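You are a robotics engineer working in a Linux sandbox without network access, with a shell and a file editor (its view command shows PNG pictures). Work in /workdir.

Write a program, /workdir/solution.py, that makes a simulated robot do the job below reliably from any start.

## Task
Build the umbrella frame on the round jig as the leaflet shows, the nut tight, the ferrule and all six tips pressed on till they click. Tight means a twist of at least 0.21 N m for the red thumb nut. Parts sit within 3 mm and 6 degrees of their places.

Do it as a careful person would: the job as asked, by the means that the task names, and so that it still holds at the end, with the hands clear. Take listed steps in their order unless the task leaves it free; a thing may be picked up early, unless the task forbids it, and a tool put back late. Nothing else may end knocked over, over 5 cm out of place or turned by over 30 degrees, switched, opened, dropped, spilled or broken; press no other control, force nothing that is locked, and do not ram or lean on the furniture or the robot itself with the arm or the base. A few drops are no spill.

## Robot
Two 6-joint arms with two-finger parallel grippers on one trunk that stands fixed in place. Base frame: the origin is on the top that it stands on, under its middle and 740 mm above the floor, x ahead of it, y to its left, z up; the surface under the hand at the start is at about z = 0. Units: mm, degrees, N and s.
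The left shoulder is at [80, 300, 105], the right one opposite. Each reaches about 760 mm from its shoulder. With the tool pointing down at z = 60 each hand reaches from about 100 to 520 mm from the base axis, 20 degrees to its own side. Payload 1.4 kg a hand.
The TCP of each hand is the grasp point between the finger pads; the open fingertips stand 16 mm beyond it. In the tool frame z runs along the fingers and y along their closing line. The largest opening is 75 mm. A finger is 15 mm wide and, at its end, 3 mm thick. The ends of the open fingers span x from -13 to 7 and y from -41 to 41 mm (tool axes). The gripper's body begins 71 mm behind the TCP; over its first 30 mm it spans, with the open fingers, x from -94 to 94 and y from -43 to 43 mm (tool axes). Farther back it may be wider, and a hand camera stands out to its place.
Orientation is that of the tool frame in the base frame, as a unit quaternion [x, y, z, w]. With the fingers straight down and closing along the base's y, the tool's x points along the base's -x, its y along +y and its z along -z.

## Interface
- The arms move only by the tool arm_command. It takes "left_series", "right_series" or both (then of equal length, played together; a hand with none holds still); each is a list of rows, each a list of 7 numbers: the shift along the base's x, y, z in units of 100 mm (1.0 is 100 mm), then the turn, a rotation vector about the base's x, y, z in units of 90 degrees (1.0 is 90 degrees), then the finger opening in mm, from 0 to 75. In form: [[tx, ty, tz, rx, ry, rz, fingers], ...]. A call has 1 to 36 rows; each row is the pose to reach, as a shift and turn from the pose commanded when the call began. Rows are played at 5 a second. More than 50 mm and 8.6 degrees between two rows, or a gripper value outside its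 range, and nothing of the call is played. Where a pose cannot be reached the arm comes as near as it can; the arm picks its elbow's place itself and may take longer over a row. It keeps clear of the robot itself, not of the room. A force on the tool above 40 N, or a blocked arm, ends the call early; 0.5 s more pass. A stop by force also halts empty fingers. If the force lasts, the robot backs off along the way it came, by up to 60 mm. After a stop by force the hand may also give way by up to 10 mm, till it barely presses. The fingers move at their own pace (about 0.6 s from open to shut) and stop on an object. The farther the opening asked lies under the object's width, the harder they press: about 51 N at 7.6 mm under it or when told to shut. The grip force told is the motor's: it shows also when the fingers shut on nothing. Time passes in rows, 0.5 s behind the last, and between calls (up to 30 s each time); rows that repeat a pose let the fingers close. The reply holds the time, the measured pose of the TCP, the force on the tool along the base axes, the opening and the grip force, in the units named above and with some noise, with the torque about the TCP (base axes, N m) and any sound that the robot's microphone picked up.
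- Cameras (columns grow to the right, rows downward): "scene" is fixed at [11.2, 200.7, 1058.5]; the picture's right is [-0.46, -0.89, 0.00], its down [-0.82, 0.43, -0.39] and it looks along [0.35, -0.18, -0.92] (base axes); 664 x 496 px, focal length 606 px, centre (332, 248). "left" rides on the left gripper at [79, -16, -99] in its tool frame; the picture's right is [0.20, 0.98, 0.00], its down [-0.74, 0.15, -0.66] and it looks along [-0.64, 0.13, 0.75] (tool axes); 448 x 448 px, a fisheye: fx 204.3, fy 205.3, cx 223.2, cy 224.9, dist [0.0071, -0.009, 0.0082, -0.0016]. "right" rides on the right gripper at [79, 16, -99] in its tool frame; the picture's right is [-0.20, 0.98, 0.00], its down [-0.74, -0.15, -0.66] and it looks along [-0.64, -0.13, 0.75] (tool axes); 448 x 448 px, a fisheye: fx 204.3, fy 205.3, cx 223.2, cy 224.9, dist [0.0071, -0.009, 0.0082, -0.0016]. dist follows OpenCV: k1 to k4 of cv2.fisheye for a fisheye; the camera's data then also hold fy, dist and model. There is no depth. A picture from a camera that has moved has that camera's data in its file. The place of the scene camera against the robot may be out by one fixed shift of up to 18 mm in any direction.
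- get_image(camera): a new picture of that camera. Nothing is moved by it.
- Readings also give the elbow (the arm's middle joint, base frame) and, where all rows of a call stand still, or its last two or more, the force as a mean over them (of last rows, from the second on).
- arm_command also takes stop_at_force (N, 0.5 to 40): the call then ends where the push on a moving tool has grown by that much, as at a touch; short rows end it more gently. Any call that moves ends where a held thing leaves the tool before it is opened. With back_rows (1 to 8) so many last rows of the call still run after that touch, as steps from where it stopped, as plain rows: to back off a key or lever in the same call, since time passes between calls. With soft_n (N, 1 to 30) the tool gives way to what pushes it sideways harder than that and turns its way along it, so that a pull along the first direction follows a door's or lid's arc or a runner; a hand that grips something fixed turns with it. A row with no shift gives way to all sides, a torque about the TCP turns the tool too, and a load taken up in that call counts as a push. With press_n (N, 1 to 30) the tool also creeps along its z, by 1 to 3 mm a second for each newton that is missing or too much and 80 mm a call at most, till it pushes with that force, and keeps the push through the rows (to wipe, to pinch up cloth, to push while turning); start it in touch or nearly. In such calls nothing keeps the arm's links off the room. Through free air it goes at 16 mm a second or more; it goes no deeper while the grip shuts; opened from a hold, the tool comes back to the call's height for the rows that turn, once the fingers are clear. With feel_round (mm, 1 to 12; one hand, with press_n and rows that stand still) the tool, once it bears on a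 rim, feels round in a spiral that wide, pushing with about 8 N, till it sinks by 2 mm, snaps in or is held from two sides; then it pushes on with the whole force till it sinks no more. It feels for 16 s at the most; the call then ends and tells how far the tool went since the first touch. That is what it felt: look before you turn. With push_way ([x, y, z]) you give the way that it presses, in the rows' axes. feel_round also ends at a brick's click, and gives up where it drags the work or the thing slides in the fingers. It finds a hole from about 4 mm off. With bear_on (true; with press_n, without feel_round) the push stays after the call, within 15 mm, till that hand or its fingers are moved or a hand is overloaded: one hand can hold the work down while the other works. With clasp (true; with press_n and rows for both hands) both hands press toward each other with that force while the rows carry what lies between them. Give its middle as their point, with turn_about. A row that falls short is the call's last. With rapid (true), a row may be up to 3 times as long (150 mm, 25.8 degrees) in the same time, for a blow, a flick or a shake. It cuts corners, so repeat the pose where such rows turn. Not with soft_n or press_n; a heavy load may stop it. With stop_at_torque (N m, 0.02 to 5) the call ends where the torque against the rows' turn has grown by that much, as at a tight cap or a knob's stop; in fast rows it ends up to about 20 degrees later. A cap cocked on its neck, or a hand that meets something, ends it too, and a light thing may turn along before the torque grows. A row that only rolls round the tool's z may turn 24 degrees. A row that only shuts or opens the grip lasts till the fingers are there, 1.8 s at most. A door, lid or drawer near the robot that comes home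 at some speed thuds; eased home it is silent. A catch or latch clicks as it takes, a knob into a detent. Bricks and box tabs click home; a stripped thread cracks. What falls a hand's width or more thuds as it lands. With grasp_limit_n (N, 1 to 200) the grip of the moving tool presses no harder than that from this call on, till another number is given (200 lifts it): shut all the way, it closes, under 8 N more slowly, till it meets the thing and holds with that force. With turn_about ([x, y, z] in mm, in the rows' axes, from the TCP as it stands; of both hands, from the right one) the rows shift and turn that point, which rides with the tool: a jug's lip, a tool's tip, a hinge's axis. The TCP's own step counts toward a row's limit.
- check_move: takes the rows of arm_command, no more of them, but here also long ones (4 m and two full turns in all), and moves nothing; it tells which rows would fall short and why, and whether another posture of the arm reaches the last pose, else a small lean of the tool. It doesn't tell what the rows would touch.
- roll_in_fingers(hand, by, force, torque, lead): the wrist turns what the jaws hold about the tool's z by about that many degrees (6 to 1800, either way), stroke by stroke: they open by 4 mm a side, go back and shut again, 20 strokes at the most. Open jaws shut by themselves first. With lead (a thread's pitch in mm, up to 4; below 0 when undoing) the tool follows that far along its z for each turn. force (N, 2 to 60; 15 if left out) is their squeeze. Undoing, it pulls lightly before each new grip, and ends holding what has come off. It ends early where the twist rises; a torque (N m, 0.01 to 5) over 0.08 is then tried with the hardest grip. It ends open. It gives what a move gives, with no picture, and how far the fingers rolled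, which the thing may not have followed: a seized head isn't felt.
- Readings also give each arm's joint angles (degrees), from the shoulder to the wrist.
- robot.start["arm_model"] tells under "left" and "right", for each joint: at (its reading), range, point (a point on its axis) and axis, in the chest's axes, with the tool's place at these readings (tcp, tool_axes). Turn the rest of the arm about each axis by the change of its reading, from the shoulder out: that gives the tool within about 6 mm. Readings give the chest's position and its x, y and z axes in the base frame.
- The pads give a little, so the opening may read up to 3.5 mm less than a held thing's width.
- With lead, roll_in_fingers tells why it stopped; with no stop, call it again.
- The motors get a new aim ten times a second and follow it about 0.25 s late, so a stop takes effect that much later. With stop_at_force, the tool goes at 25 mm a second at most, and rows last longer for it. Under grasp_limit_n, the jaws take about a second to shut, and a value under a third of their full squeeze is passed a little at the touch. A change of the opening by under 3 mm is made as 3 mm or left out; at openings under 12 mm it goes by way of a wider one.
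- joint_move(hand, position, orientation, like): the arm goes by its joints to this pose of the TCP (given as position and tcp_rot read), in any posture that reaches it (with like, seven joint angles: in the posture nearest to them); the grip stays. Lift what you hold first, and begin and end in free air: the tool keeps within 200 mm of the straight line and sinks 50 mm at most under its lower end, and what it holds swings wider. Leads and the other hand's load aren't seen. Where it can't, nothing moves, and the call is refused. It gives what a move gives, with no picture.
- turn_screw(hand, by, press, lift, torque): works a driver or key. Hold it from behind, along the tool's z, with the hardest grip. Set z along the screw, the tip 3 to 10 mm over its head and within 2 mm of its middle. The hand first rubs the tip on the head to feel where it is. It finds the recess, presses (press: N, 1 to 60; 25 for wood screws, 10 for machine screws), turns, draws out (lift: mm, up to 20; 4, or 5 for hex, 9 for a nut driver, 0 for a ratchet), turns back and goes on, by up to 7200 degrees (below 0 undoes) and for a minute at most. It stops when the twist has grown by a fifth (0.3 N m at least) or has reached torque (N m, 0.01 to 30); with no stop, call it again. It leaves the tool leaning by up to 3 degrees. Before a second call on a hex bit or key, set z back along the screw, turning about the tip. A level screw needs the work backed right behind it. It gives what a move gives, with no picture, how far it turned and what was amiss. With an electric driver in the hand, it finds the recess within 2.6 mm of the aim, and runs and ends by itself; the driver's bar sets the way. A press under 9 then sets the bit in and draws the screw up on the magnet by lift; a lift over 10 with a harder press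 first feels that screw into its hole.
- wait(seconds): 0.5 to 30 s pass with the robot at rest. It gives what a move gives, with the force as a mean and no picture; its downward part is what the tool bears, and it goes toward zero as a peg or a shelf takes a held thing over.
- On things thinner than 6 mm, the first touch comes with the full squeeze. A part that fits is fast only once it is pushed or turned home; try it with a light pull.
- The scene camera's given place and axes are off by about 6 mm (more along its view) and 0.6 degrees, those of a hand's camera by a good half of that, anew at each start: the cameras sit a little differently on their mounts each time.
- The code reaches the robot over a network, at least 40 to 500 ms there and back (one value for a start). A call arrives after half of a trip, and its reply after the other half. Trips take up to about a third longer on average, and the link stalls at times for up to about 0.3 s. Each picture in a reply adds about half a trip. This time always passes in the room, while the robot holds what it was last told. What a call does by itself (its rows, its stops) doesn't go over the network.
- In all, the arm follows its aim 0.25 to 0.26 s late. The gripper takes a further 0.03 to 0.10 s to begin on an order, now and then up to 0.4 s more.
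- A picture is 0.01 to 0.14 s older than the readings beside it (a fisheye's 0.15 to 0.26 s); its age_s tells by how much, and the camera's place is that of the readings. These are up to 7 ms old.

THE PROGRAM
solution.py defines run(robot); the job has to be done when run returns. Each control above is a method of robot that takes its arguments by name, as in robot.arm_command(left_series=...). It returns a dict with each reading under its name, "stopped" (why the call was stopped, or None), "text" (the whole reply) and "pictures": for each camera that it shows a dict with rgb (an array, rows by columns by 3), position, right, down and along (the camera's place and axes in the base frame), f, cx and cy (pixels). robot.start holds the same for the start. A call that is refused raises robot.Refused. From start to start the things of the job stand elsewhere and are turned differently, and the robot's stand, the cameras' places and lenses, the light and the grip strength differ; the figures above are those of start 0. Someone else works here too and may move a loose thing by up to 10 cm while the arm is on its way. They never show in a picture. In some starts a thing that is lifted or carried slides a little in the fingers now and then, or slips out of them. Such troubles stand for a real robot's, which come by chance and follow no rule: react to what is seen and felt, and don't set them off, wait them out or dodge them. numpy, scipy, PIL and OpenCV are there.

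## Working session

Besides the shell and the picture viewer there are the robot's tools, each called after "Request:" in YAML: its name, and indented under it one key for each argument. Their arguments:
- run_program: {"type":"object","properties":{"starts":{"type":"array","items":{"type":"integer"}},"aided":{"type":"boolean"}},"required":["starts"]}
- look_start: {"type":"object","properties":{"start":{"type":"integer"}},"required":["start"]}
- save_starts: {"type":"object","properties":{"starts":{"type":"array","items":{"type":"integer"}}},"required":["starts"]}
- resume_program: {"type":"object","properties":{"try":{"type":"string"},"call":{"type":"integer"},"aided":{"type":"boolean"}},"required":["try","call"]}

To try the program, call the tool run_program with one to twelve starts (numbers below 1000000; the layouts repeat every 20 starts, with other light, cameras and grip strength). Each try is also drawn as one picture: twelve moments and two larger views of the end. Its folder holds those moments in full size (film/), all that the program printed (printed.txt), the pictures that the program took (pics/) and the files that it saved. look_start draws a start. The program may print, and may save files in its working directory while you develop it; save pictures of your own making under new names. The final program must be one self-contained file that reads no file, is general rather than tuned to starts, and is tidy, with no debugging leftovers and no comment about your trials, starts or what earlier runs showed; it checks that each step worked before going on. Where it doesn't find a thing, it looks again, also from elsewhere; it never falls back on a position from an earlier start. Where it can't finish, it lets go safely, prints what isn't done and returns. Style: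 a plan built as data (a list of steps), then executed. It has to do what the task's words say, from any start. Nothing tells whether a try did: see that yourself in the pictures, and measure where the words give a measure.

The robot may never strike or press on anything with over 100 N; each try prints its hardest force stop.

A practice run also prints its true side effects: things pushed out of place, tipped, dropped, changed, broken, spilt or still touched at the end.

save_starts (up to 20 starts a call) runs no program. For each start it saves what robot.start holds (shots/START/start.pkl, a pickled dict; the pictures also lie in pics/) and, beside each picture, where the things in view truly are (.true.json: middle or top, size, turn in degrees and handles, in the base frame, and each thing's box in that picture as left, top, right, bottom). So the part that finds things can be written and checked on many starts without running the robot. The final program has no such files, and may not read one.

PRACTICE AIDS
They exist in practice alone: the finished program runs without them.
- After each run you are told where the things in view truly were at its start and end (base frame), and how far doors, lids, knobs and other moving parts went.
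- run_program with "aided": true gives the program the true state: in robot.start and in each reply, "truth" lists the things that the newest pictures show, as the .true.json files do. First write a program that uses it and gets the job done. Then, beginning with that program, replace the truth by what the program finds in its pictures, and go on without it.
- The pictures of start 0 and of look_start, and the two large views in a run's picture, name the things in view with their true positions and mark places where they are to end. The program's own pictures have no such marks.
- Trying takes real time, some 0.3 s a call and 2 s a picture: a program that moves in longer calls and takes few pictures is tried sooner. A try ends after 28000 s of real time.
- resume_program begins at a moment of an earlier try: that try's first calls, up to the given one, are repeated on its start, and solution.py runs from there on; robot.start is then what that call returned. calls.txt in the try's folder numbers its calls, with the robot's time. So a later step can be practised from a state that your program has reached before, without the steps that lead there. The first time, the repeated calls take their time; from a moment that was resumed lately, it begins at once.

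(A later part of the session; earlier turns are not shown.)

```bash
cd /workdir; cat p4_arm.py
```

```text
from p3_models import *


# ---------------------------------------------------------------- the arms' geometry

JOINT_RANGES = np.array([[-148, 173], [-88, 118], [20, 175], [-88, 88], [2, 178], [-118, 118]], float)
PARKED = np.array([-15, -15, 85, 80, 90, 0.0])
DETOUR = np.array([0.45, 1.4, 1.5, 1.4, 0.8, 0.9])
STIFFNESS = np.array([80, 80, 80, 10, 10, 10]) * 1000 * np.radians(1)  # N mm per degree
UPPER_ARM, FOREARM = 264.0, np.hypot(245, 60)
TOOL_IN_WRIST = shift(-44, 0, -166.3) @ spin(Y, 180)


def links(side, q):
    """The frames of the six joints and of the tool; side is 1 for the right arm, -1 for the left."""
    q = np.moveaxis(q, -1, 0)
    steps = [shift(60, -300 * side, 105) @ spin(Z, side * q[0]), shift(20) @ spin(Y, q[1]),
             shift(z=UPPER_ARM) @ spin(Y, q[2] - 90), shift(245, 0, 60) @ spin(Y, q[3] - 90),
             shift(z=-74) @ spin(X, side * (90 - q[4])), spin(Z, -side * q[5]), TOOL_IN_WRIST]
    return list(itertools.accumulate(steps, np.matmul))


def forward(side, q):
    return links(side, q)[-1]


def backward(side, T):
    """Joint angles for tool poses; NaN out of reach."""
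    wrist = T @ inverse(TOOL_IN_WRIST)
    d = wrist[..., :3, 3] - [60, -300 * side, 105]
    azimuth = heading(d)
    M = spin(Z, -azimuth) @ wrist
    lean = np.degrees(np.arcsin(np.clip(-M[..., 1, 2], -1, 1)))
    pitch = np.arctan2(M[..., 0, 2], M[..., 2, 2])
    roll = heading((spin(X, -lean) @ spin(Y, -np.degrees(pitch)) @ M)[..., 0])
    out, up = length(d[..., :2]) - 20 + 74 * np.sin(pitch), d[..., 2] + 74 * np.cos(pitch)
    span = np.hypot(out, up)
    with np.errstate(invalid="ignore"):
        upper = np.arctan2(out, up) - np.arccos((UPPER_ARM ** 2 + span ** 2 - FOREARM ** 2) / (2 * UPPER_ARM * span))
    fore = np.arctan2(60, 245) - np.arctan2(up - UPPER_ARM * np.cos(upper), out - UPPER_ARM * np.sin(upper))
    return np.stack([side * azimuth, np.degrees(upper), wrap(np.degrees(fore - upper) + 90),
                     wrap(np.degrees(pitch - fore) + 90), 90 - side * lean, -side * roll], -1)


def slack(q):
    """Degrees to the nearest joint's end."""
    return np.nan_to_num(np.minimum(q - JOINT_RANGES[:, 0], JOINT_RANGES[:, 1] - q).min(-1), nan=-99)


def error_terms(side, q):
    """What the true joint angles differ from their readings by: offsets, sag and play under the hand's weight."""
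    frames = links(side, q)
    weight = frames[-1] @ [-40, 0, -95, 1]
    lever = np.stack([(np.cross((weight - frame[..., 3])[..., :3], -Z) * (frame[..., :3, :3] @ axis)).sum(-1)
                      for frame, axis in zip(frames, (Z, Y, Y, Y, -side * X, -side * Z))], -1)[..., None]
    one = np.broadcast_to(np.eye(6), q.shape + (6,))
    return np.concatenate([one, (one * lever / 200)[..., 1:5], (one * np.tanh(lever / 5))[..., 3:]], -1)


ERROR_GUESS = np.array([0, 0, 0, 0, 0, 0, 0.2, 0.3, 0.4, 0.4, 0.2, 0.2, 0.2])
ERROR_SPREAD = np.array([1, 1, 1.5, 2.5, 2.5, 2.5, 0.3, 0.3, 0.4, 0.4, 0.15, 0.15, 0.15])
TRUNK_GUESS, TRUNK_SPREAD = np.array([0, -0.9]), np.array([0.4, 0.7])


def trunk_pose(tilts):
    """The trunk's lean about the chest."""
    return shift(z=105) @ spin(X, tilts[0]) @ spin(Y, tilts[1]) @ shift(z=-105)


LIMBS = {1: Shape().rod((0, 0, 0), (0, 0, 300), 46), 2: Shape().rod((-30, 0, 50), (280, 0, 50), 42),
         6: Shape().rod((-44, 0, -85), (-44, 0, -200), 36)}


def pose_spread(mm, degrees):
    return np.repeat([mm, degrees], 3).astype(float)


# ---------------------------------------------------------------- one arm

class Arm:
    """One arm. Poses and joint angles are the true ones, as far as the calibration tells them."""

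    def __init__(self, cell, name):
        self.cell, self.name, self.side = cell, name, 1 if name == "right" else -1
        self.errors = ERROR_GUESS.copy()
        self.mount = self.seen_mount = inverse(self.read_pose()) @ camera_pose(cell.readings["pictures"][name])
        self.opening, self.load = 75.0, None
        self.hand, self.onward, self.claims = None, np.ones(6), []
        self.retreat, self.carry = [], None
        self.lens = Picture(cell.readings["pictures"][name], np.eye(4))
        self.restart()
        self.sense()

    def links(self, q):
        return [self.cell.trunk @ T for T in links(self.side, q)]

    def forward(self, q):
        return self.cell.trunk @ forward(self.side, q)

    def backward(self, T):
        return backward(self.side, inverse(self.cell.trunk) @ T)

    def reading(self, key):
        return self.cell.readings[f"{self.name}_{key}"]

    def strain(self, q, point, force):
        """How far past q the soft joints have to be aimed for the hand to exert that force at that point."""
        held = inverse(self.forward(q)) @ np.append(point, 1)
        levers = (self.forward(q[..., None, :] + 0.01 * np.eye(6)) @ held[..., None, :, None])[..., :3, 0] - point
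        return levers @ force / np.radians(0.01) / STIFFNESS

    def strength(self, q, point, way):
        """The greatest push along the way that the arm can give in these postures."""
        forces = np.arange(2, 37.0, 2)
        strain = forces[:, None] * self.strain(q, point, way)[..., None, :]
        lag = self.forward(q[..., None, :] + strain) - self.forward(q[..., None, :])
        fine = (abs(strain).max(-1) < 13.5) & (length(lag[..., :3, 3]) < 95) & (slack(q[..., None, :] + strain) > 2)
        return 2.0 * np.cumprod(fine, -1).sum(-1)

    def read_pose(self):
        return pose(self.reading("position"), Rotation.from_quat(self.reading("tcp_rot")).as_matrix())

    def read_joints(self):
        q = backward(self.side, self.read_pose())
        return q if slack(q) > 0 else np.delete(self.reading("joint angles"), 2)

    def true_joints(self, q):
        return q + error_terms(self.side, q) @ self.errors

    def joints(self):
        return self.true_joints(self.read_joints())

    @property
    def width(self):
        return float(np.clip(self.reading("grip_width"), 0, 75))

    @property
    def shoulder(self):
        return np.array([60, -300 * self.side, 105.0])

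    def restart(self):
        """Takes the pose that the arm has as the one that it aims at."""
        self.commanded, self.goal = self.read_pose(), self.joints()

    def sense(self):
        """Renews the hand's frame from the readings."""
        self.hand = Body(hand_shape(round(self.width)), self.forward(self.joints()))
        if self.load:
            self.load.parent = self.hand

    def aim(self):
        return self.forward(self.goal)

    def play(self, path, **options):
        """Plays joint rows. Returns why the arm did not go all the way, or None."""
        for first in range(0, len(path), 36):
            q = path[first:first + 36]
            poses = forward(self.side, q - error_terms(self.side, q) @ self.errors)
            rows = np.c_[(poses - self.commanded)[:, :3, 3] / 100, turn_vector(poses @ inverse(self.commanded)) / 90,
                         np.full(len(q), self.opening)]
            reply = self.cell.call("arm_command", **{f"{self.name}_series": rows.tolist()}, **options)
            self.commanded, self.goal = poses[-1], q[-1]
            self.sense()
            short = next((str(v) for k, v in reply.items() if k.startswith(self.name) and "out of reach" in k), None)
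            if reply["stopped"] or short or "press_n" in options:
                self.restart()
            if reply["stopped"] or short:
                return reply["stopped"] or short
        return None

    def rows_through(self, stations, mm=35.0, degrees=7.5):
        """Rows along straight lines in joint space from the present goal, each row short enough."""
        rows, q = [], self.goal
        for station in stations:
            fine = q + (station - q) * np.linspace(0, 1, 41)[:, None]
            T = self.forward(fine)
            steps = motion(inverse(T[:-1]) @ T[1:])
            cost = np.r_[0, np.cumsum(np.maximum.reduce([length(steps[:, :3]) / mm, length(steps[:, 3:]) / degrees,
                                                         abs(np.diff(fine, axis=0)).max(1) / 10]) + 1e-9)]
            shares = np.interp(np.linspace(0, cost[-1], int(cost[-1]) + 2)[1:], cost, np.linspace(0, 1, 41))
            rows.append(q + (station - q) * shares[:, None])
            q = station
        return np.concatenate(rows)

    def rows_along(self, poses, mm=15.0, degrees=7.5):
        """Rows along straight lines of the tool from the present goal."""
        rows, T = [], self.aim()
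        for target in poses:
            step = motion(inverse(T) @ target)
            count = int(max(length(step[:3]) / mm, length(step[3:]) / degrees)) + 1
            rows.append(self.backward(blend(T, target, np.arange(1, count + 1) / count)))
            T = target
        rows = np.concatenate(rows)
        if slack(rows).min() < -3:
            raise Setback(f"the {self.name} arm cannot reach along its way")
        return rows

    def move(self, rows):
        """A move through free air."""
        trouble = self.play(np.r_[rows, rows[-1:]])
        if trouble:
            raise Setback(f"the {self.name} arm was stopped: {trouble}")

    def glide(self, *poses, mm=15.0):
        self.move(self.rows_along(poses, mm))

    def approach(self, T, way):
        """Comes to a pose in free air from the side that `way` points to. Each joint arrives turning as
        it will go on to, so friction holds it back by the same angle each time, and that lag is allowed for."""
        line = self.backward(pose(np.linspace(9, 0, 5)[:, None] * way) @ T)
        q = line[-1]
        if slack(line).min() < 0:
            raise Setback(f"the {self.name} arm cannot reach along its way")
        advance = (T - self.forward(q + np.eye(6)))[:, :3, 3] @ way
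        self.onward = np.sign(q - line[2] + 0.04 * advance + 0.12 * self.onward)
        first = np.where(self.onward * (q - line[0]) < DETOUR, q - self.onward * DETOUR, line[0])
        self.move(np.r_[self.rows_along([self.forward(first)]), [first], line[1:]])
        self.restart()

    def settle(self, T, way, within):
        """Approaches a pose till the hand is that near to it, across the way."""
        for _ in range(4):
            self.approach(T, way)
            miss = (self.hand.pose - T)[:3, 3]
            if length(miss - 0.7 * (miss @ way) * way) < within:
                return

    def withdraw(self):
        """Goes back into free air by the poses noted on the way in."""
        poses, self.retreat = self.retreat, []
        if poses:
            self.glide(*poses, mm=10)

    def holds(self, kind):
        return -4.5 < self.width - kind.width < 3 and self.width > 2

    def travel(self, q):
        """Goes to these joint angles by a clear way."""
        self.move(self.rows_through(self.cell.route(self, q)))

    def grip(self, opening, **options):
        self.opening = float(np.clip(opening, 0, 75))
        self.play(np.repeat([self.goal], 3, 0), **options)

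    def picture(self):
        data = self.cell.call("get_image", camera=self.name)["pictures"][self.name]
        self.sense()
        picture = Picture(data, self.mount, self.hand)
        picture.arm, picture.joints, picture.tints = self, self.read_joints(), None
        other = self.cell.other(self)
        picture.robot = [self.hand, other.hand, self.cell.stand, *self.limbs(), *other.limbs()]
        return picture

    def limbs(self):
        frames = self.links(self.joints())
        return [Body(shape, frames[k]) for k, shape in LIMBS.items()]

    def balls(self, frames, opening, load):
        """Centres and radii of balls that fill the hand, what it holds and the arm."""
        hand = hand_balls(self.side, round(opening))
        hand = hand if load is None else np.r_[hand, load]
        parts = [(frames[6], hand), (frames[4], np.array([(0, 0, 0, 36), (40, 0, 0, 36), (0, 0, 74, 40.0)])),
                 (frames[2], np.array([(x, 0, 50, 42.0) for x in range(0, 240, 45)])),
                 (frames[1], np.array([(0, 0, z, 46.0) for z in range(60, 300, 50)]))]
        return (np.concatenate([place(T, balls[:, :3]) for T, balls in parts], 1),
                np.concatenate([balls[:, 3] for _, balls in parts]), len(hand))

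    def load_balls(self):
        return place_balls(self.load.pose, self.load.kind.balls) if self.load else None

    def room(self, postures=None):
        """Balls that fill the room that the arm takes up now and in the postures that it claims."""
        q = np.array(postures or [self.goal, *self.claims])
        centres, radii, _ = self.balls(self.links(q), self.opening, None if postures else self.load_balls())
        keep = coarse(radii)
        return np.c_[centres[:, keep].reshape(-1, 3), np.tile(radii[keep], len(q))]


# ---------------------------------------------------------------- the robot among its things

class Cell:
    """The robot and what is known of the things around it."""

    ROOMY = 20.0

    def __init__(self, robot):
        self.robot, self.readings = robot, robot.start
        self.sounds, self.trunk = [], trunk_pose(TRUNK_GUESS)
        self.left, self.right = self.arms = Arm(self, "left"), Arm(self, "right")
        stand = Shape().tube(56, 0, 60).tube(50, 60, 115).rod((0, 0, 110), (-250, 0, 700), 30)
        reserve = Shape()
        for arm in self.arms:
            foot = pose(arm.shoulder * [1, 1, 0])
            stand.join(Shape().solid(corners((-55, 55), (-115, 115), (0, 7))).tube(50, 0, 140), foot)
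            reserve.join(Shape().tube(75, 0, 140), foot)
        self.stand, self.reserve = Body(stand, np.eye(4)), Body(reserve, np.eye(4))
        self.bodies, self.pictures, self.unseen, self.jig, self.focus = [], [], [], None, None

    def call(self, control, **arguments):
        try:
            reply = getattr(self.robot, control)(**arguments)
        except self.robot.Refused as refusal:
            raise Setback(f"{control} was refused: {refusal}") from refusal
        if "left_position" in reply:
            self.readings = reply
        self.sounds += [str(value) for key, value in reply.items() if "sound" in key]
        return reply

    def other(self, arm):
        return self.left if arm is self.right else self.right

    def loose(self, kind):
        return [body for body in self.bodies if isinstance(body, Part) and body.kind is kind and not body.parent]

    def gaps(self, arm, q, opening, load=None, bodies=None):
        """For each row of joint angles, the least gaps to anything else: that of the fingers with their
        `load` (balls in the tool frame), and that of the rest of the arm. With `bodies`, it is for a later
        scene: those bodies, and the other arm parked."""
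        frames = arm.links(q)
        centres, radii, in_hand = arm.balls(frames, opening, load)
        gaps = centres[..., 2] - radii
        points, sizes = centres.reshape(-1, 3), np.tile(radii, len(q))
        low, high = points.min(0) - 70, points.max(0) + 70
        for body in [self.stand, self.reserve, *self.unseen, *(self.bodies if bodies is None else bodies)]:
            T = body.world()
            box = place(T, corners(*zip(*body.shape.bounds)))
            if (box.max(0) > low).all() and (box.min(0) < high).all():
                near = np.flatnonzero(points[:, 2] - sizes < box[:, 2].max() + self.ROOMY)
                near = near[abs(points[near, 0] - box[:, 0].mean()) - sizes[near] < np.ptp(box[:, 0]) / 2 + self.ROOMY]
                if body in (self.stand, self.reserve):
                    near = near[near % len(radii) < len(radii) - 5]
                gap = body.shape.distance(place(inverse(T), points[near]), sizes[near], self.ROOMY)
                gaps.flat[near] = np.minimum(gaps.flat[near], gap)
        big = np.flatnonzero(radii > 12.5)
        others = self.other(arm).room() if bodies is None else self.other(arm).room([PARKED])
        others = others[(abs(others[:, :3] - (low + high) / 2) < (high - low) / 2 + 70).all(1)]
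        own = coarse(radii)
        to_other = length(centres[:, own, None] - others[:, :3]) - radii[own, None] - others[:, 3] - 25
        hand = big[big < in_hand]
        to_self = length(centres[:, hand, None] - centres[:, None, -11:-1]) - radii[hand, None] - radii[-11:-1]
        to_self[:, :3, 3:6] = self.ROOMY
        rest = np.minimum.reduce([gaps[:, big].min(1), to_other.min((1, 2), initial=99), to_self.min((1, 2))])
        return np.minimum([np.delete(gaps, big, 1).min(1), rest], self.ROOMY)

    def clearance(self, arm, q, opening, load=None):
        return self.gaps(arm, q, opening, load).min(0)

    def route(self, arm, goal):
        """Joint stations of a clear way to the goal."""
        start = arm.goal
        load = arm.load_balls()
        ends = self.clearance(arm, np.array([start, goal]), arm.opening, load)
        lifts = [np.array([0, -a, -b, c, 0, 0.0]) for a, b, c in
                 [(0, 0, 0), (10, 0, 0), (20, 0, 0), (35, 0, 0), (10, 20, 0), (25, -15, 0), (50, -10, 0)]]
        ways = [[start + a, goal + b, goal] for a in lifts for b in lifts]
        ways.sort(key=lambda way: length(np.diff([start, *way], axis=0)).sum())
        random = np.random.default_rng(0)
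        for _ in range(150):
            a, b, c = random.choice(lifts[:5], 3)
            via = start + (goal - start) * random.uniform(size=6) + 1.5 * c + random.normal(size=6) * 15
            ways.append([start + a, via, goal + b, goal])
        best = (-np.inf, None)
        for way in ways:
            way = [q for before, q in zip([start, *way], way) if abs(q - before).max() > 1e-6] or [goal]
            if slack(np.array(way)).min() < min(2, slack(goal)):
                continue
            q = arm.rows_through(way, 12, 4)
            gone = np.cumsum(length(np.diff(arm.forward(np.r_[[start], q])[:, :3, 3], axis=0)))
            need = np.minimum(np.minimum(ends[0] + 0.15 * gone, ends[1] + 0.15 * (gone[-1] - gone)) - 1.5, 17)
            spare = (self.clearance(arm, q, arm.opening, load) - need).min()
            if spare >= 0:
                return way
            best = max(best, (spare, way), key=lambda entry: entry[0])
        if best[0] < -6:
            raise Setback(f"no clear way for the {arm.name} arm")
        return best[1]


def coarse(radii):
    return np.flatnonzero((radii > 12.5) | (np.arange(len(radii)) % 7 == 0))


def place_balls(T, balls):
    return np.c_[place(T, balls[:, :3]), balls[:, 3]]
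```

```bash
cd /workdir; cat p3_models.py p6_plan.py
```

```text
from p2_fit import *


# ---------------------------------------------------------------- the things of the job

def jig_shape():
    post = Shape().lathe([(0, 9.3), (4.85, 9.3), (4.85, 99.5), (0, 99.5)], spacing=6)
    post.edges = post.edges[:0]
    face = np.array([(-13, 99.5), (13, 99.5), (13, 112.6), (10.9, 112.6), (7.7, 105), (-7.7, 105), (-10.9, 112.6),
                     (-13, 112.6)])
    for s in (1, -1):
        post.outline(np.c_[np.full(8, 4.9 * s), face * [s, 1]], s * X, [5, 2, 0, 2, 5, 2, 0, 2])
        post.line((-4.9, 13 * s, 112.6), (4.9, 13 * s, 112.6), Z, s * Y, 3)
        post.line((-4.9, 13 * s, 99.5), (4.9, 13 * s, 99.5), -Z, s * Y, 3)
        post.solid([(x, y * s, z) for x in (-4.9, 4.9) for y, z in [(13, 105), *face[2:5]]])
    post.solid(corners((-4.9, 4.9), (-13, 13), (99.5, 105)))
    jig = Shape().tube(117.8, 0, 9.3, spacing=4.5).tube(23.6, 9.3, 13.2, spacing=4)
    jig.prism(polygon(6, 34.1, 13.2), 27, 6, 6, ends=(1,)).outline(polygon(6, 12, 40.2)[::-1], Z, 2)
    for k in range(6):
        jig.join(post, spin(Z, 60 * k) @ shift(100))
    return jig


def leaflet_shape():
    lean = shift(z=4) @ spin(Y, 30)
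    face = place(lean, [(0, 211, 340), (0, 211, 0), (0, -211, 0), (0, -211, 340)])
    sheet = Shape().outline(face, lean[:3, :3] @ -X, (20, 40, 20), closed=False)
    return sheet.solid(np.r_[face, corners((0, 175), (-211, 211), (0,))])


def rib_rack_shape():
    rack = Shape().prism(rectangle(-115, 115, 60, 0), 6, (30, 15), 1)
    for y in (-42, 42):
        rack.prism(rectangle(-115, 115, 4, 6) + y * Y, 10, (20, 1), 1, ends=(1,))
    return rack


def tip_rack_shape():
    return Shape().prism(rectangle(-30, 229, 30, 0), 10, (35, 10), 1).tube(14, 10, 28)


def shaft_shape():
    shaft = Shape().prism(polygon(6, 12, 0), 25, 2, 8, ends=(-1,)).tube(11, 25, 31, spacing=2)
    shaft.prism(polygon(6, 12, 31), 68, 2, 16, ends=(1,))
    return shaft.lathe([(0, 99), (3.85, 99), (3.85, 139.3), (3, 140.2), (0, 140.2)], 2)


def crown_shape():
    side = [(26, -15), (26, -3.4), (21, -3.4), (21, -6.4), (15.2, -6.4), (15.2, 6.4), (21, 6.4), (21, 3.4), (26, 3.4)]
    top = place(spin(Z, np.arange(0, 360, 60)), np.c_[side, np.full(9, 16)]).reshape(-1, 3)
    crown = Shape().outline(top, Z, (4, 2, 1, 2, 4, 2, 1, 2, 4)).outline(polygon(6, 12.1, 16)[::-1], Z, 2)
    return crown.prism(polygon(6, 52, 0), 16, 8, 4, ends=(-1,))


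def rib_shape():
    side = np.array([(0, -6, -4), (4.8, -6, -4), (4.8, -3, -4), (120, -3, -4)])
    rib = Shape().prism(np.r_[side, side[::-1] * [1, -1, 1]], 8, (2, 1, 24, 2, 24, 1, 2, 5), 3)
    rib.solids = []
    rib.solid(corners((0, 4.8), (-6, 6), (-4, 4))).solid(corners((4.8, 120), (-3, 3), (-4, 4)))
    return rib.join(Shape().lathe([(0, 120), (2, 120), (2, 132), (1.3, 133), (0, 133)], 1.5), spin(Y, 90))


class Kind:
    """A sort of part. `fold` is its symmetry about z (0 if round), `holds` are the points where it may be
    gripped, `width` is its width there and `rest` its usual pose on a level top."""

    def __init__(self, name, shape, colour, fold, holds=(), width=0.0, rest=np.eye(4), bore=0.0):
        self.name, self.shape, self.colour, self.fold, self.rest, self.bore = name, shape, colour, fold, rest, bore
        self.holds, self.width = holds, width
        self.turns = spin(X, [0, 180]) if fold == 1 else spin(Z, np.arange(0, 360, 360 / (fold or 24)))
        points = np.r_[shape.points, shape.edges[:, 0]]
        points = points[np.unique((points / 7).round(), axis=0, return_index=True)[1]]
        self.balls = np.c_[points, np.ones(len(points))]


def ring(name, colour, radius, height, bore):
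    return Kind(name, Shape().tube(radius, 0, height, bore, 2), colour, 0, [0.6 * height * Z], 2 * radius, bore=bore)


RUNNER_PROFILE = [(7.2, 0), (17, 0), (17, 5), (12.4, 5), (12.4, 24), (19, 24), (19, 32), (7.2, 32)]
FERRULE_PROFILE = [(4.4, 0), (7.9, 0), (7.5, 11), (6.55, 23), (4, 27.6), (0, 27.6)]
TIP_PROFILE = [(2.5, 0), (6, 0), (6, 20.5), (5.3, 23), (3.6, 25.1), (1, 26), (0, 26)]

SHAFT = Kind("shaft", shaft_shape(), "steel", 6, [70 * Z, 85 * Z], 12)
RUNNER = Kind("runner", Shape().lathe(RUNNER_PROFILE, 2), "black", 0, [28 * Z], 38)
SPACER = ring("spacer", "cream", 10.5, 20, 7.2)
CROWN = Kind("crown", crown_shape(), "white", 6, [9 * Z], 52)
RIB = Kind("rib", rib_shape(), "black", 1, [32 * X, 48 * X, 64 * X], 6, shift(-66.5, 0, 4))
COVER = ring("cover", "black", 25, 8, 4.4)
WASHER = ring("washer", "blue", 16, 8, 4.4)
NUT = ring("nut", "red", 13.7, 13, 4.2)
FERRULE = Kind("ferrule", Shape().lathe(FERRULE_PROFILE, 1.5), "black", 0, [13 * Z], 15,
               shift(z=7.4) @ spin(Y, 92.5) @ shift(z=-13))
TIP = Kind("tip", Shape().lathe(TIP_PROFILE, 1.5), "yellow", 0, [14 * Z], 12, shift(z=6) @ spin(Y, 90) @ shift(z=-13))
RIB_RACK = Kind("rib rack", rib_rack_shape(), "wood", 2)
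TIP_RACK = Kind("tip rack", tip_rack_shape(), "wood", 1, rest=shift(-99.5))


class Part(Body):
    def __init__(self, kind, pose, parent=None):
        super().__init__(kind.shape, pose, parent)
        self.kind = kind

    def axis(self):
        return self.world()[:3, 0 if self.kind is RIB else 2]

    def upright(self):
        return abs(self.axis()[2]) > 0.8

    def heights(self):
        z = place(self.world(), self.shape.points)[:, 2]
        return z.min(), z.max()


# ---------------------------------------------------------------- the hand, in the tool frame

FINGER_THICKNESS = np.array([(16, 2.6), (15, 2.8), (8, 4.15), (0, 5.5), (-8, 7.2), (-20, 10.8), (-35, 17.5),
                             (-50, 23.8), (-71, 24)])
FINGER_BACK = np.array([(16, -6, 0), (14, -7, 0.1), (7, -13.6, 0.2), (0, -19.5, 0.2), (-8, -27, 0.8),
                        (-18, -35.8, 1.4), (-30, -46.5, 2.1), (-55, -88, 3), (-71, -92, 3)])


def finger_edges(opening, s):
    """A finger's outer front, back and inner front edges."""
    return (np.array([(6, s * (opening / 2 + y), z) for z, y in FINGER_THICKNESS]),
            np.array([(x, s * (opening / 2 + y), z) for z, x, y in FINGER_BACK]),
            np.array([(6, s * opening / 2, z) for z, _ in FINGER_THICKNESS]))


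@functools.lru_cache(None)
def hand_shape(opening):
    hand = Shape().solid(corners((-94, 7), (-50, 50), (-85, -69)))
    for s, part in itertools.product((1, -1), (slice(0, 4), slice(3, 6), slice(5, 7), slice(6, 9))):
        hand.solid(np.concatenate([edge[part] for edge in finger_edges(opening, s)]))
    return hand


def finger_outlines(opening):
    outlines = Shape()
    for s in (1, -1):
        front, back, inner = finger_edges(opening, s)
        for a, b in zip(front[1:7], front[2:8]):
            outlines.line(a, b, X, s * Y, 5)
        for a, b in zip(back[1:6], back[2:7]):
            outlines.line(a, b, -s * Y, -X, 4)
        outlines.line(inner[0], front[0], X, Z, 2)
    return outlines


@functools.lru_cache(None)
def hand_balls(side, opening):
    """Balls (x, y, z, radius) that fill the hand."""
    balls = [(-44, 0, z, 33) for z in (-105, -135, -165)]
    balls += [(x, y, -78, 14) for x in np.linspace(-86, -1, 5) for y in np.linspace(-42, 42, 5)]
    balls += [(79, 16 * side, -104, 23), (50, 11 * side, -116, 13), (25, 6 * side, -122, 13), (0, 0, -128, 13)]
    for z, count in (14.6, 4), (10.5, 4), (5.5, 4), (0, 4), (-7, 4), (-15, 4), (-24, 4), (-35, 4), (-48, 4), (-62, 5):
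        r = np.interp(-z, -FINGER_THICKNESS[:, 0], FINGER_THICKNESS[:, 1]) / 2
        back = np.interp(-z, -FINGER_BACK[:, 0], FINGER_BACK[:, 1])
        balls += [(x, s * (opening / 2 + r), z, r) for x in np.linspace(back + r, 6 - r, count) for s in (1, -1)]
    return np.array(balls, float)
from p5_see import *


# ---------------------------------------------------------------- choosing grips

PAD = grid((-6, 2), (6.1, 16.1), 0.5).reshape(-1, 3)[:, [0, 2, 1]]
SPARE_OPENING, REGRIP_COST = 12.0, 5.0


def pinch(tilt, depth):
    """The tool's pose about a point that it grips, tilted, with its fingers reaching `depth` below that point."""
    T = spin(Y, 180 - tilt)
    level = place(T, np.concatenate(finger_edges(0, 1)))[:, 2].min() + depth
    pad = place(T, PAD)
    return shift(-pad[np.argsort(abs(pad[:, 2] - level))[:20], 0].mean(), 0, -level) @ T


def grips(part):
    """Poses of the tool on the part as it rests now, in the part's frame, and what each costs."""
    T, poses, costs = part.world(), [], []
    yaws = [heading(T[:, 0]) + 90] if part.upright() else heading(part.axis()) + np.array([0, 180])
    for rank, point in enumerate(place(T, part.kind.holds)):
        for yaw, tilt in itertools.product(yaws, np.arange(-42, 73, 6)):
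            depth = min(point[2] - part.heights()[0] - 1.5, 7)
            poses.append(inverse(T) @ pose(point) @ spin(Z, yaw) @ pinch(tilt, depth))
            costs.append((tilt / 35) ** 2 + 0.3 * rank)
    return np.array(poses), np.array(costs)


class Berth:
    """Where a part is taken from or brought to: its pose, the turns that leave it the same there,
    and the straight way that leads out."""

    def __init__(self, kind, pose, turns, way):
        self.kind, self.pose, self.turns, self.way = kind, pose, turns, way

    @classmethod
    def on_top(cls, part):
        rise = 30 + max(0, part.heights()[1] - place(part.world(), part.kind.holds)[:, 2].min())
        return cls(part.kind, part.world(), part.kind.turns if part.upright() else np.eye(4)[None], rise * Z)

    def postures(self, arm, tools):
        """The joint angles along the way for each of the tool's poses, and what they cost."""
        shares = np.linspace(3 / length(self.way), 1, 2 + int(length(self.way) / 28))
        q = arm.backward(pose(shares[:, None] * self.way)[:, None] @ tools)
        room = slack(q).min(0)
        cost = (np.maximum(22 - room, 0) / 10) ** 2 + (length(tools[:, :3, 3] - arm.shoulder) / 500) ** 2
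        cost += (q[0, :, 5] / 110) ** 2 + ((q[0, :, 4] - 90) / 70) ** 2
        return q, np.where((room > 4) & (abs(np.diff(q, axis=0)).max((0, 2)) < 30), cost, np.inf)

    def crowding(self, cell, arm, q, bodies):
        """What it costs that the open hand comes near to things in these postures."""
        gaps = cell.gaps(arm, q.reshape(-1, 6), self.kind.width + SPARE_OPENING, bodies=[*bodies, Part(self.kind, self.pose)])
        fingers, rest = gaps.reshape(2, len(q), -1).min(1)
        return np.where((fingers > 2) & (rest > 5), (np.maximum(14 - rest, 0) / 6) ** 2, np.inf)

    def costs(self, cell, arm, holds, bodies):
        """For each hold, the cost of the best turn and that turn. It is infinite where none is clear and in reach."""
        q, cost = self.postures(arm, combine(self.pose, self.turns, holds))
        pending = np.isfinite(cost)
        while True:
            turn = cost.reshape(len(self.turns), -1).argmin(0)
            best = turn * len(holds) + np.arange(len(holds))
            index = best[pending[best]]
            if not len(index):
                return cost[best], self.turns[turn]
            cost[index] += self.crowding(cell, arm, q[:, index], bodies)
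            pending[index] = False


Carry = collections.namedtuple("Carry", "cost arm hold take_turn put_turn berth")


def offers(cell, berth, holds, bodies, among=None):
    """The costs and turns at a berth, by arm and hold; `among` tells which of these are worth trying."""
    costs, turns = np.full((2, len(holds)), np.inf), np.zeros((2, len(holds), 4, 4))
    for i, arm in enumerate(cell.arms):
        index = np.arange(len(holds)) if among is None else np.flatnonzero(among[i])
        if len(index):
            costs[i, index], turns[i, index] = berth.costs(cell, arm, holds[index], bodies)
    return costs, turns


def free_places(cell, part):
    """Poses in which the part could rest on the table as it does now, the handiest first."""
    spots = grid((120, -320), (500, 321), 35).reshape(-1, 3)
    spots = spots[length(spots - cell.jig.pose[:3, 3]) > 165 + part.radius]
    for body in cell.stand, *cell.bodies:
        if body is not part:
            local = place(inverse(body.world()), spots + 5 * Z)
            spots = spots[body.shape.distance(local, np.zeros(len(spots)), 200) > part.radius + 22]
    centred = shift(*-part.middle()[:2], -part.heights()[0]) @ part.world()
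    for spot in spots[np.argsort(length(spots - (260, 0, 0)))][:36]:
        for yaw in [0] if part.upright() else range(0, 360, 30):
            yield pose(spot) @ spin(Z, yaw) @ centred


def plan_carry(cell, part, berth, stages=True, direct=True):
    """The best way to bring the part to the berth; or, if it needs a new grip, to a place on the table."""
    holds, hold_costs = grips(part)
    bodies = [body for body in cell.bodies if body is not part]
    take, take_turns = offers(cell, Berth.on_top(part), holds, bodies)
    put, put_turns = offers(cell, berth, holds, bodies)

    def carry(costs, turns, goal, further=0.0):
        i = np.unravel_index((take + hold_costs + costs).argmin(), take.shape)
        return Carry(take[i] + hold_costs[i[1]] + costs[i] + further, cell.arms[i[0]], holds[i[1]], take_turns[i], turns[i], goal)

    carries = [carry(put, put_turns, berth, 0 if direct else np.inf)]
    if stages and carries[0].cost > REGRIP_COST + 4 and np.isfinite(put).any() and np.isfinite(take).any():
        for T in free_places(cell, part):
            stage = Berth.on_top(Part(part.kind, T))
            costs, turns = offers(cell, stage, holds, bodies, np.isfinite(take) | np.isfinite(put))
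            carries.append(carry(costs, turns, stage, REGRIP_COST + (costs + hold_costs + put).min()))
            if sum(np.isfinite(entry.cost) for entry in carries) >= 25:
                break
    return min(carries, key=lambda entry: entry.cost)
```

```bash
cd /workdir; cat p5_see.py
```

```text
from p4_arm import *


# ---------------------------------------------------------------- finding things

# Lowest and highest brightness, redness and blueness against the table (logarithms), and the softness of these bounds.
COLOURS = {"black": [(-9, -0.22, 0.03), (-0.7, 0.02, 0.35), (0.3, 0.1, 0.12)],
           "blue": [(-9, -9, 0.4), (9, -0.25, 9), (1, 0.15, 0.2)],
           "cream": [(0.4, -0.12, -0.3), (9, 0.04, -0.06), (0.8, 0.1, 0.15)],
           "green": [(-9, -9, -0.15), (9, -0.25, 0.2), (1, 0.12, 0.1)],
           "red": [(-9, 0.55, -0.3), (9, 9, 0.3), (1, 0.25, 0.2)],
           "white": [(0.25, -0.2, 0.1), (9, 0, 0.3), (0.5, 0.1, 0.1)],
           "wood": [(-1.5, 0.1, -0.45), (0.1, 0.3, -0.13), (0.2, 0.1, 0.12)],
           "yellow": [(-9, -0.1, -9), (9, 0.35, -0.7), (1, 0.15, 0.3)]}


def grid(low, high, step, height=0.0):
    x, y = np.meshgrid(*(np.arange(a, b, step) for a, b in zip(low, high)), indexing="ij")
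    return np.stack([x, y, np.full_like(x, height, float)], -1)


def view_quality(picture, points, blockers=()):
    """How well the picture shows these points; zero where it does not."""
    eye = picture.world()[:3, 3]
    far = length(points - eye)
    steep = (eye[2] - points[..., 2]) / far
    seen = picture.inside(picture.project(points), 4) & (steep > 0.3) & (far < 520)
    for body in [*picture.robot, *blockers]:
        seen[seen] = ~body.hides(eye, points[seen], 2.5)
    return seen * (steep * 200 / np.maximum(far, 150)) ** 2


def tinted(picture, colour):
    """For each pixel, how much it has that colour."""
    if picture.tints is None:
        points = grid((0, -560), (700, 560), 14)
        weights = view_quality(picture, points)
        logs = np.log(picture.rgb.astype(np.float32) + 4)
        tints = np.stack([logs.mean(2), logs[..., 0] - logs[..., 1], logs[..., 2] - logs[..., 1]], -1)
        u, v = picture.project(points[weights > 0]).astype(int).T
        picture.tints = tints - np.median(tints[v, u] if len(u) > 20 else tints.reshape(-1, 3), 0)
    low, high, soft = np.array(COLOURS[colour], np.float32)
    return np.clip(1 - np.maximum(low - picture.tints, picture.tints - high) / soft, 0, 1).prod(2)


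def chart(pictures, colour, low, high, step, height, blockers):
    """A map of a colour on a level plane: the sums over the pictures of its share times weight, and of the weight."""
    points, coarse = grid(low, high, step, height), grid(np.add(low, step), np.add(high, step), 3 * step, height)
    total, weights = np.zeros((2,) + points.shape[:2], np.float32)
    for picture in pictures:
        weight = view_quality(picture, coarse, blockers).repeat(3, 0).repeat(3, 1)[:len(points), :points.shape[1]] ** 2
        pixels = np.zeros(points.shape[:2] + (2,), np.float32)
        pixels[weight > 0] = picture.project(points[weight > 0])
        total += weight * cv2.remap(tinted(picture, colour), pixels[..., 0], pixels[..., 1], cv2.INTER_LINEAR)
        weights += weight
    return total, weights


def footprint(shape, T, bore, step):
    """Masks of a shape from above and of the ground around it."""
    half = int(length(place(T, shape.points)[:, :2]).max() / step + 9 / step) + 2
    cells = grid([-half * step] * 2, [(half + 0.5) * step] * 2, step, -50)
    gaps = np.full(cells.shape[:2], np.inf)
    for points in shape.corners:
        edges = ConvexHull(place(T, points)[:, :2]).equations
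        gaps = np.minimum(gaps, (cells[..., :2] @ edges[:, :2].T + edges[:, 2]).max(2))
    hole = length(cells[..., :2]) < bore
    return ((gaps < 0) & ~hole).astype(np.float32), ((gaps > 1.5) & (gaps < 8) | hole).astype(np.float32)


def suspects(kind, rest, pictures, low, high, floor, blockers, yaws=None):
    """Poses at which the colours suggest a thing of this kind, each with its score, the likeliest first."""
    extent = place(rest, kind.shape.points)
    size = np.ptp(extent, axis=0)
    step = 4.0 if size[:2].min() > 55 else 2.0
    height = floor + size[2] * (0.95 if kind.bore else 0.6 if step < 4 else 0.4)
    area = np.subtract(low, size[0] / 2 + 10), np.add(high, size[0] / 2 + 10)
    total, weights = chart(pictures, kind.colour, *area, step, height, blockers)
    upright = abs(rest[2, 2]) > 0.9
    if upright and not kind.fold:
        yaws = [0]
    else:
        yaws = np.arange(*(yaws or (0, 360 / kind.fold if upright else 360)), min(20, 600 / size[0]))
    scores = []
    for yaw in yaws:
        means = [cv2.filter2D(total, -1, mask, borderType=cv2.BORDER_CONSTANT)
                 / (cv2.filter2D(weights, -1, mask, borderType=cv2.BORDER_CONSTANT) + 0.004 * mask.sum())
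                 for mask in footprint(kind.shape, spin(Z, yaw) @ rest, kind.bore, step)]
        scores.append(means[0] - means[1])
    best, score, places = np.argmax(scores, 0), np.max(scores, 0), grid(*area, step, floor)
    likely = (score > 0.15) & ((places[..., :2] >= low) & (places[..., :2] <= high)).all(2)
    best, score, places = best[likely], score[likely], places[likely]
    for body in blockers:
        probes = place(inverse(body.world()), places + 3 * Z)
        score[body.shape.distance(probes, np.zeros(len(probes)), 10) < 1.5] = 0
    while score.any():
        i = score.argmax()
        yield score[i], pose(places[i]) @ spin(Z, yaws[best[i]]) @ rest
        along = abs((places - places[i]) @ spin(Z, yaws[best[i]])[:3, :2])
        score[(along < size[:2] * 0.7 + 4).all(1)] = 0


def fit_on_top(part, picture, blockers, spread=(4, 4, 0.7, 0.3, 0.3, 8)):
    """Fits a thing that rests on a level top to one picture. Returns how well it matches."""
    stance = Frame(pose(part.middle()))
    part.hang(stance)
    sight = Sight(picture, part, [*picture.robot, *blockers])
    fit([sight], {stance: spread}, (6, 4, 2, 2))
    part.hang(None)
    return sight.match


def best_views(pictures, point, blockers, count):
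    quality = np.array([view_quality(picture, point[None], blockers)[0] for picture in pictures])
    return [pictures[i] for i in np.argsort(-quality)[:count] if quality[i] > 0.3 * quality.max()]


def confirm(kind, T, pictures, blockers, either_way=True):
    """The part near pose T that suits the best views, and how well it does."""
    tries = [(0, Part(kind, T))]
    middle = tries[0][1].middle()
    views = best_views(pictures, middle, blockers, 3)
    for turn in (0, 180)[:2 if either_way and not tries[0][1].upright() else 1] if views else ():
        parts = [Part(kind, pose(middle) @ spin(Z, turn) @ pose(-middle) @ T) for _ in views]
        matches = [fit_on_top(part, view, blockers) for part, view in zip(parts, views)]
        tries.append((np.mean(sorted(matches)[-2:]), parts[int(np.argmax(matches * 0.9 ** np.arange(len(views))))]))
    return max(tries, key=lambda entry: entry[0])


def candidates(kind, pictures, blockers, low=(10, -540), high=(700, 540), floor=0.0, yaws=None, count=4):
    """Parts of that kind in the pictures, each with its match, the likeliest first."""
    found = [(score, *confirm(kind, T, pictures, blockers, yaws is None)) for score, T in
             itertools.islice(suspects(kind, kind.rest, pictures, low, high, floor, blockers, yaws), count)]
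    return [entry[1:] for entry in sorted(found, key=lambda entry: -entry[0] * entry[1] ** 2)]


def find_leaflet(jig, pictures):
    tries, shape = [], leaflet_shape()
    for x, y in itertools.product((155, 175, 195), range(-140, 141, 35)):
        leaflet = Body(shape, shift(*jig.pose[:2, 3] + [x, y]))
        sights = [Sight(picture, leaflet, [picture.parent, jig]) for picture in pictures]
        fit(sights, {leaflet: (10, 25, 0.01, 0.01, 0.01, 2)}, (12, 7, 4))
        tries.append((np.mean([sight.match for sight in sights]), leaflet))
    return max(tries, key=lambda entry: entry[0])


def find_jig(picture, shape, yaws):
    """The jig as one picture shows it, with the share of its edges that were found."""
    total, weights = chart([picture], "green", (100, -400), (600, 300), 4.0, 9, ())
    radius = length(grid((-136, -136), (137, 137), 4.0))
    score = cv2.filter2D((total / (weights + 1e-9) - 0.4) * (weights > 0), -1,
                         (radius < 118) * 1.0 - (radius > 118) * (radius < 135), borderType=cv2.BORDER_CONSTANT)
    centre = grid((100, -400), (600, 300), 4.0)[np.unravel_index(score.argmax(), score.shape)]
    tries = []
    for yaw in yaws:
        jig = Body(shape, pose(centre) @ spin(Z, yaw))
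        sight = Sight(picture, jig, [picture.parent])
        fit([sight], {jig: pose_spread(12, 3)}, (15, 11, 8, 5, 3, 2))
        tries.append((sight.match, jig))
    return max(tries, key=lambda entry: entry[0])


def viewpoints(arm, target, distance, elevation=75.0, turn=None, lean=0.0):
    """Joint angles that show the target from about that distance and elevation, the best first.
    `turn` is the camera's heading against the arm's, and `lean` tilts the hand sideways."""
    turns, tilts, above, scale = (a.ravel() for a in np.meshgrid(
        np.arange(-110, 111, 10.0), np.arange(-30, 61, 7.5), (8, 18, 28, 38), (0.8, 0.9, 1, 1.15, 1.3, 1.5)))
    tools = spin(Z, heading(target - arm.shoulder) + turns) @ spin(Y, -tilts) @ spin(X, lean) @ spin(Y, 180)
    rays = (tools @ arm.mount @ spin(X, above))[:, :3, 2]
    tools[:, :3, 3] = target - rays * (distance * scale)[:, None] - (tools @ arm.mount)[:, :3, 3]
    q = arm.backward(tools)
    cost = (((np.degrees(np.arcsin(-rays[:, 2])) - elevation) / 15) ** 2 + ((scale - 1) / 0.2) ** 2
            + ((above - 25) / 15) ** 2 + (length(q - arm.goal) / 120 if turn is None else ((turns - turn) / 15) ** 2))
    order = np.flatnonzero(slack(q) > 5)
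    return q[order[np.argsort(cost[order])]]


def side_views(arm, target):
    """Joint angles of any kind that show the target from aside, the nearest views first."""
    turns, tilts, leans, around, off, far = np.random.default_rng(0).uniform(
        (-120, -20, -45, 0, 0, 130), (120, 80, 45, 360, 1, 330), (24000, 6)).T
    tools = spin(Z, heading(target - arm.shoulder) + turns) @ spin(Y, -tilts) @ spin(X, leans) @ spin(Y, 180)
    sight_lines = (arm.mount @ spin(Z, around) @ spin(X, 52 * np.sqrt(off)))[:, :3, 2:3]
    rays = (tools[:, :3, :3] @ sight_lines)[..., 0]
    tools[:, :3, 3] = target - rays * far[:, None] - (tools @ arm.mount)[:, :3, 3]
    q = arm.backward(tools)
    past_fingers = angle_between(sight_lines[..., 0], -arm.mount[:3, 3] * [1, 1, 0.3]) > 45
    order = np.flatnonzero((slack(q) > 5) & (abs(rays[:, 2] + 0.65) < 0.27) & past_fingers)
    return q[order[np.argsort(far[order])]]


def clear_ones(cell, arm, postures, gap=18):
    for batch in np.array_split(postures, len(postures) // 60 + 1)[:50] if len(postures) else ():
        yield from batch[cell.clearance(arm, batch, arm.opening) > gap]


# ---------------------------------------------------------------- calibration

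MOUNT_SPREAD = pose_spread(0.4, 0.25)


def find_mount(arm, pictures):
    """Where the camera sits on the hand, from the outlines of the open fingers."""
    tries = []
    for start in [(0, 0, 0), (0, 5, 0), (0, -5, 0), (4, 0, 3), (-4, 0, -3)]:
        mount, fingers = Frame(shift(*start) @ arm.mount), Body(finger_outlines(75), np.eye(4))
        sights = [Sight(picture.copy(np.eye(4), mount), fingers) for picture in pictures]
        fit(sights, {mount: pose_spread(4, 0.3)}, (10, 6, 3, 2))
        tries.append((np.mean([sight.match for sight in sights]), mount.pose))
    match, mount = max(tries, key=lambda entry: entry[0])
    if match < 0.6:
        raise Setback(f"the {arm.name} camera does not show the fingers")
    return mount


def calibrate(cell, jig, samples):
    """Fits the trunk's lean, the arms' errors and the jig's place to the samples,
    each a picture with the jig's pose in its camera's frame."""
    data = []
    for arm in cell.arms:
        own = [picture for picture in samples if picture.arm is arm]
        if own:
            q = np.array([picture.joints for picture in own])
            data.append((arm, q, error_terms(arm.side, q), inverse(np.array([samples[picture] for picture in own]))))

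    def unpack(x):
        return (jig.pose @ shift(x[0], x[1]) @ spin(Z, x[2]), trunk_pose(TRUNK_GUESS + x[3:5] * TRUNK_SPREAD),
                [(ERROR_GUESS + y[6:] * ERROR_SPREAD, entry[0].seen_mount @ nudge(y[:6] * MOUNT_SPREAD))
                 for y, entry in zip(x[5:].reshape(len(data), -1), data)])

    def residuals(x):
        jig_pose, trunk, arms = unpack(x)
        misses = [motion(inverse(jig_pose @ cameras) @ trunk @ forward(arm.side, q + terms @ errors) @ mount)
                  for (errors, mount), (arm, q, terms, cameras) in zip(arms, data)]
        return np.r_[(np.concatenate(misses) / pose_spread(0.5, 0.12)).ravel(), x[3:] * 0.7]

    start = np.zeros(5 + len(data) * (6 + len(ERROR_GUESS)))
    rough = least_squares(residuals, start, max_nfev=10).x
    result = least_squares(residuals, rough, loss="soft_l1", f_scale=2, max_nfev=20)
    jig.pose, cell.trunk, arms = unpack(result.x)
    for (errors, mount), (arm, *_) in zip(arms, data):
        arm.goal = arm.goal + error_terms(arm.side, arm.goal) @ (errors - arm.errors)
        arm.errors, arm.mount = errors, mount
    for arm in cell.arms:
        arm.sense()
    for picture in cell.pictures:
        arm = picture.arm
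        picture.pose, picture.parent.pose = arm.mount, arm.forward(arm.true_joints(picture.joints))
        picture.tints = None
    return result


def rise(arm):
    """Lifts the hand straight off the things around it, tilting it as far as the arm needs."""
    start = arm.aim()
    for tilt in range(10, 50, 2):
        top = shift(z=200 - start[2, 3]) @ start @ spin(Y, -tilt)
        if slack(arm.backward(top)) > 8:
            return arm.glide(top, mm=20)
    raise Setback(f"the {arm.name} arm cannot rise")


def park(arm):
    if abs(arm.goal - PARKED).max() > 3:
        arm.travel(PARKED)


def look_at(cell, arm, target, distance, **how):
    """A picture of the target, or None if the arm has no view of it."""
    q = next(clear_ones(cell, arm, viewpoints(arm, np.asarray(target, float), distance, **how)), None)
    if q is not None:
        arm.travel(q)
        cell.pictures.append(arm.picture())
        return cell.pictures[-1]


JIG_VIEWS = [(0, 55, 0, 330), (-60, 55, 0, 290), (-25, 45, 20, 300), (25, 70, -20, 290), (65, 55, 0, 290), (0, 40, 0, 300)]
TABLE_VIEWS = [(130, 100), (250, 380), (480, 380), (560, 230), (300, 170)]


def survey(cell):
    unknown = Shape().solid(corners((-20, 800), (-800, 800), (0, 45))).solid(corners((180, 520), (-280, 200), (0, 125)))
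    unknown.solid(corners((320, 520), (170, 520), (0, 155)))
    unknown.solid(np.r_[corners((460, 800), (-400, 300), (0,)), corners((590, 800), (-400, 300), (320,))])
    unknown = Body(unknown, np.eye(4))
    for arm in cell.arms:
        rise(arm)
    cell.unseen = [unknown]
    for arm in cell.arms:
        park(arm)
    jig, samples = Body(jig_shape(), shift(350, -40)), {}
    for arm in cell.right, cell.left:
        for turn, elevation, lean, distance in JIG_VIEWS:
            picture = look_at(cell, arm, jig.pose[:3, 3] + 30 * Z, distance, elevation=elevation, turn=turn, lean=lean)
            if picture:
                yaws = heading(jig.pose[:, 0]) + np.array([-4, 0, 4]) if samples else np.arange(0, 60, 5)
                match, seen = find_jig(picture, jig.shape, yaws)
                if not samples:
                    jig.pose = shift(*seen.pose[:2, 3]) @ spin(Z, heading(seen.pose[:, 0]))
                if match > 0.8:
                    samples[picture] = inverse(picture.world()) @ seen.pose
                    calibrate(cell, jig, samples)
        arm.seen_mount = find_mount(arm, [picture for picture in cell.pictures if picture.arm is arm])
        calibrate(cell, jig, samples)
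        for x, y in TABLE_VIEWS:
            look_at(cell, arm, (x, -arm.side * y, 0), 280)
        park(arm)
    return jig, samples


def refine_calibration(cell, jig, samples):
    for picture in cell.pictures:
        seen = Body(jig.shape, jig.pose)
        sight = Sight(picture, seen, [picture.parent])
        if sight.select({}) > 300 and picture.inside(picture.project(jig.pose[:3, 3]), 70):
            fit([sight], {seen: pose_spread(5, 1)}, (6, 4, 2, 2))
            if sight.match > 0.8:
                samples[picture] = inverse(picture.world()) @ seen.pose
    return calibrate(cell, jig, samples)


# ---------------------------------------------------------------- taking stock

SURE = 0.78
SEARCH_SPOTS = [(x, s * y, 0) for y in (130, 400) for x in (200, 400, 580) for s in (1, -1)]


def look(cell, target, distance, **how):
    """A picture of the target, as a list, by the arm that has the better view of it."""
    target = np.asarray(target, float)
    for arm in sorted(cell.arms, key=lambda arm: abs(length(arm.shoulder - target) - 330)):
        park(cell.other(arm))
        picture = look_at(cell, arm, target, distance, **how)
        if picture:
            return [picture]
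    return []


def search(cell, kind, pictures, spots=SEARCH_SPOTS, sure=SURE, **where):
    """Adds a thing of that kind to the known bodies. If the pictures do not show one, the arms look at the spots."""
    for spot in [None, *spots]:
        pictures = pictures if spot is None else look(cell, spot, 270)
        for match, part in candidates(kind, pictures, cell.bodies, **where)[:2]:
            if 0.45 < match < sure:
                closer = look(cell, part.middle(), 140 + part.radius)
                match, part = confirm(kind, part.pose, closer, cell.bodies, "yaws" not in where)
            if match >= sure:
                cell.bodies.append(part)
                return part
    raise Setback(f"the {kind.name} was not found")


STOCK = {SHAFT: 1, RIB: 6, TIP: 6, WASHER: 1, NUT: 1, CROWN: 1, SPACER: 1, COVER: 1, RUNNER: 1, FERRULE: 1}
RACKS = [(RIB_RACK, (-90, 90), RIB, 16, -90), (TIP_RACK, (-180, 0), TIP, 10, 90)]


def missing(cell, kind):
    things = [*cell.bodies, *(arm.load for arm in cell.arms)]
    return STOCK.get(kind, 1) - sum(isinstance(thing, Part) and thing.kind is kind for thing in things)


def take_stock(cell, pictures, spots=()):
    """Finds the racks and the parts whose places are not known, looking first at the spots if need be."""
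    spots = [*spots, *SEARCH_SPOTS]
    for rack_kind, yaws, kind, floor, turn in RACKS:
        if missing(cell, rack_kind):
            search(cell, rack_kind, pictures, spots, sure=0.65, yaws=yaws, count=2)
        rack = cell.loose(rack_kind)[0]
        box, yaw = place(rack.pose, rack.shape.points)[:, :2], heading(rack.pose[:, 0]) + turn
        for closer in False, True:
            if missing(cell, kind):
                views = look(cell, rack.middle(), 220) if closer else pictures
                found = candidates(kind, views, cell.bodies, box.min(0), box.max(0), floor, (yaw - 4, yaw + 9), 7)
                cell.bodies += [part for match, part in found[:missing(cell, kind)] if match > 0.5]
    if missing(cell, SHAFT):
        cell.bodies.append(Part(SHAFT, rack.pose @ shift(z=10)))
    for kind in STOCK:
        for _ in range(missing(cell, kind)):
            search(cell, kind, pictures, spots)


def look_again(cell, spot):
    """Looks over the table around a spot, forgets what is no longer in its place and finds it again."""
    pictures = [picture for turn in (-40, 40) for picture in look(cell, spot, 260, turn=turn)]
    for part in [body for body in cell.bodies if isinstance(body, Part) and not body.parent]:
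        others = [body for body in cell.bodies if body is not part]
        if length(part.middle() - spot) < 60 + part.radius and confirm(part.kind, part.pose, pictures, others, False)[0] < 0.45:
            cell.bodies.remove(part)
    take_stock(cell, pictures, [spot + (x, y, 0) for x, y in ((-70, 0), (0, 70), (0, -70), (70, 0))])
```

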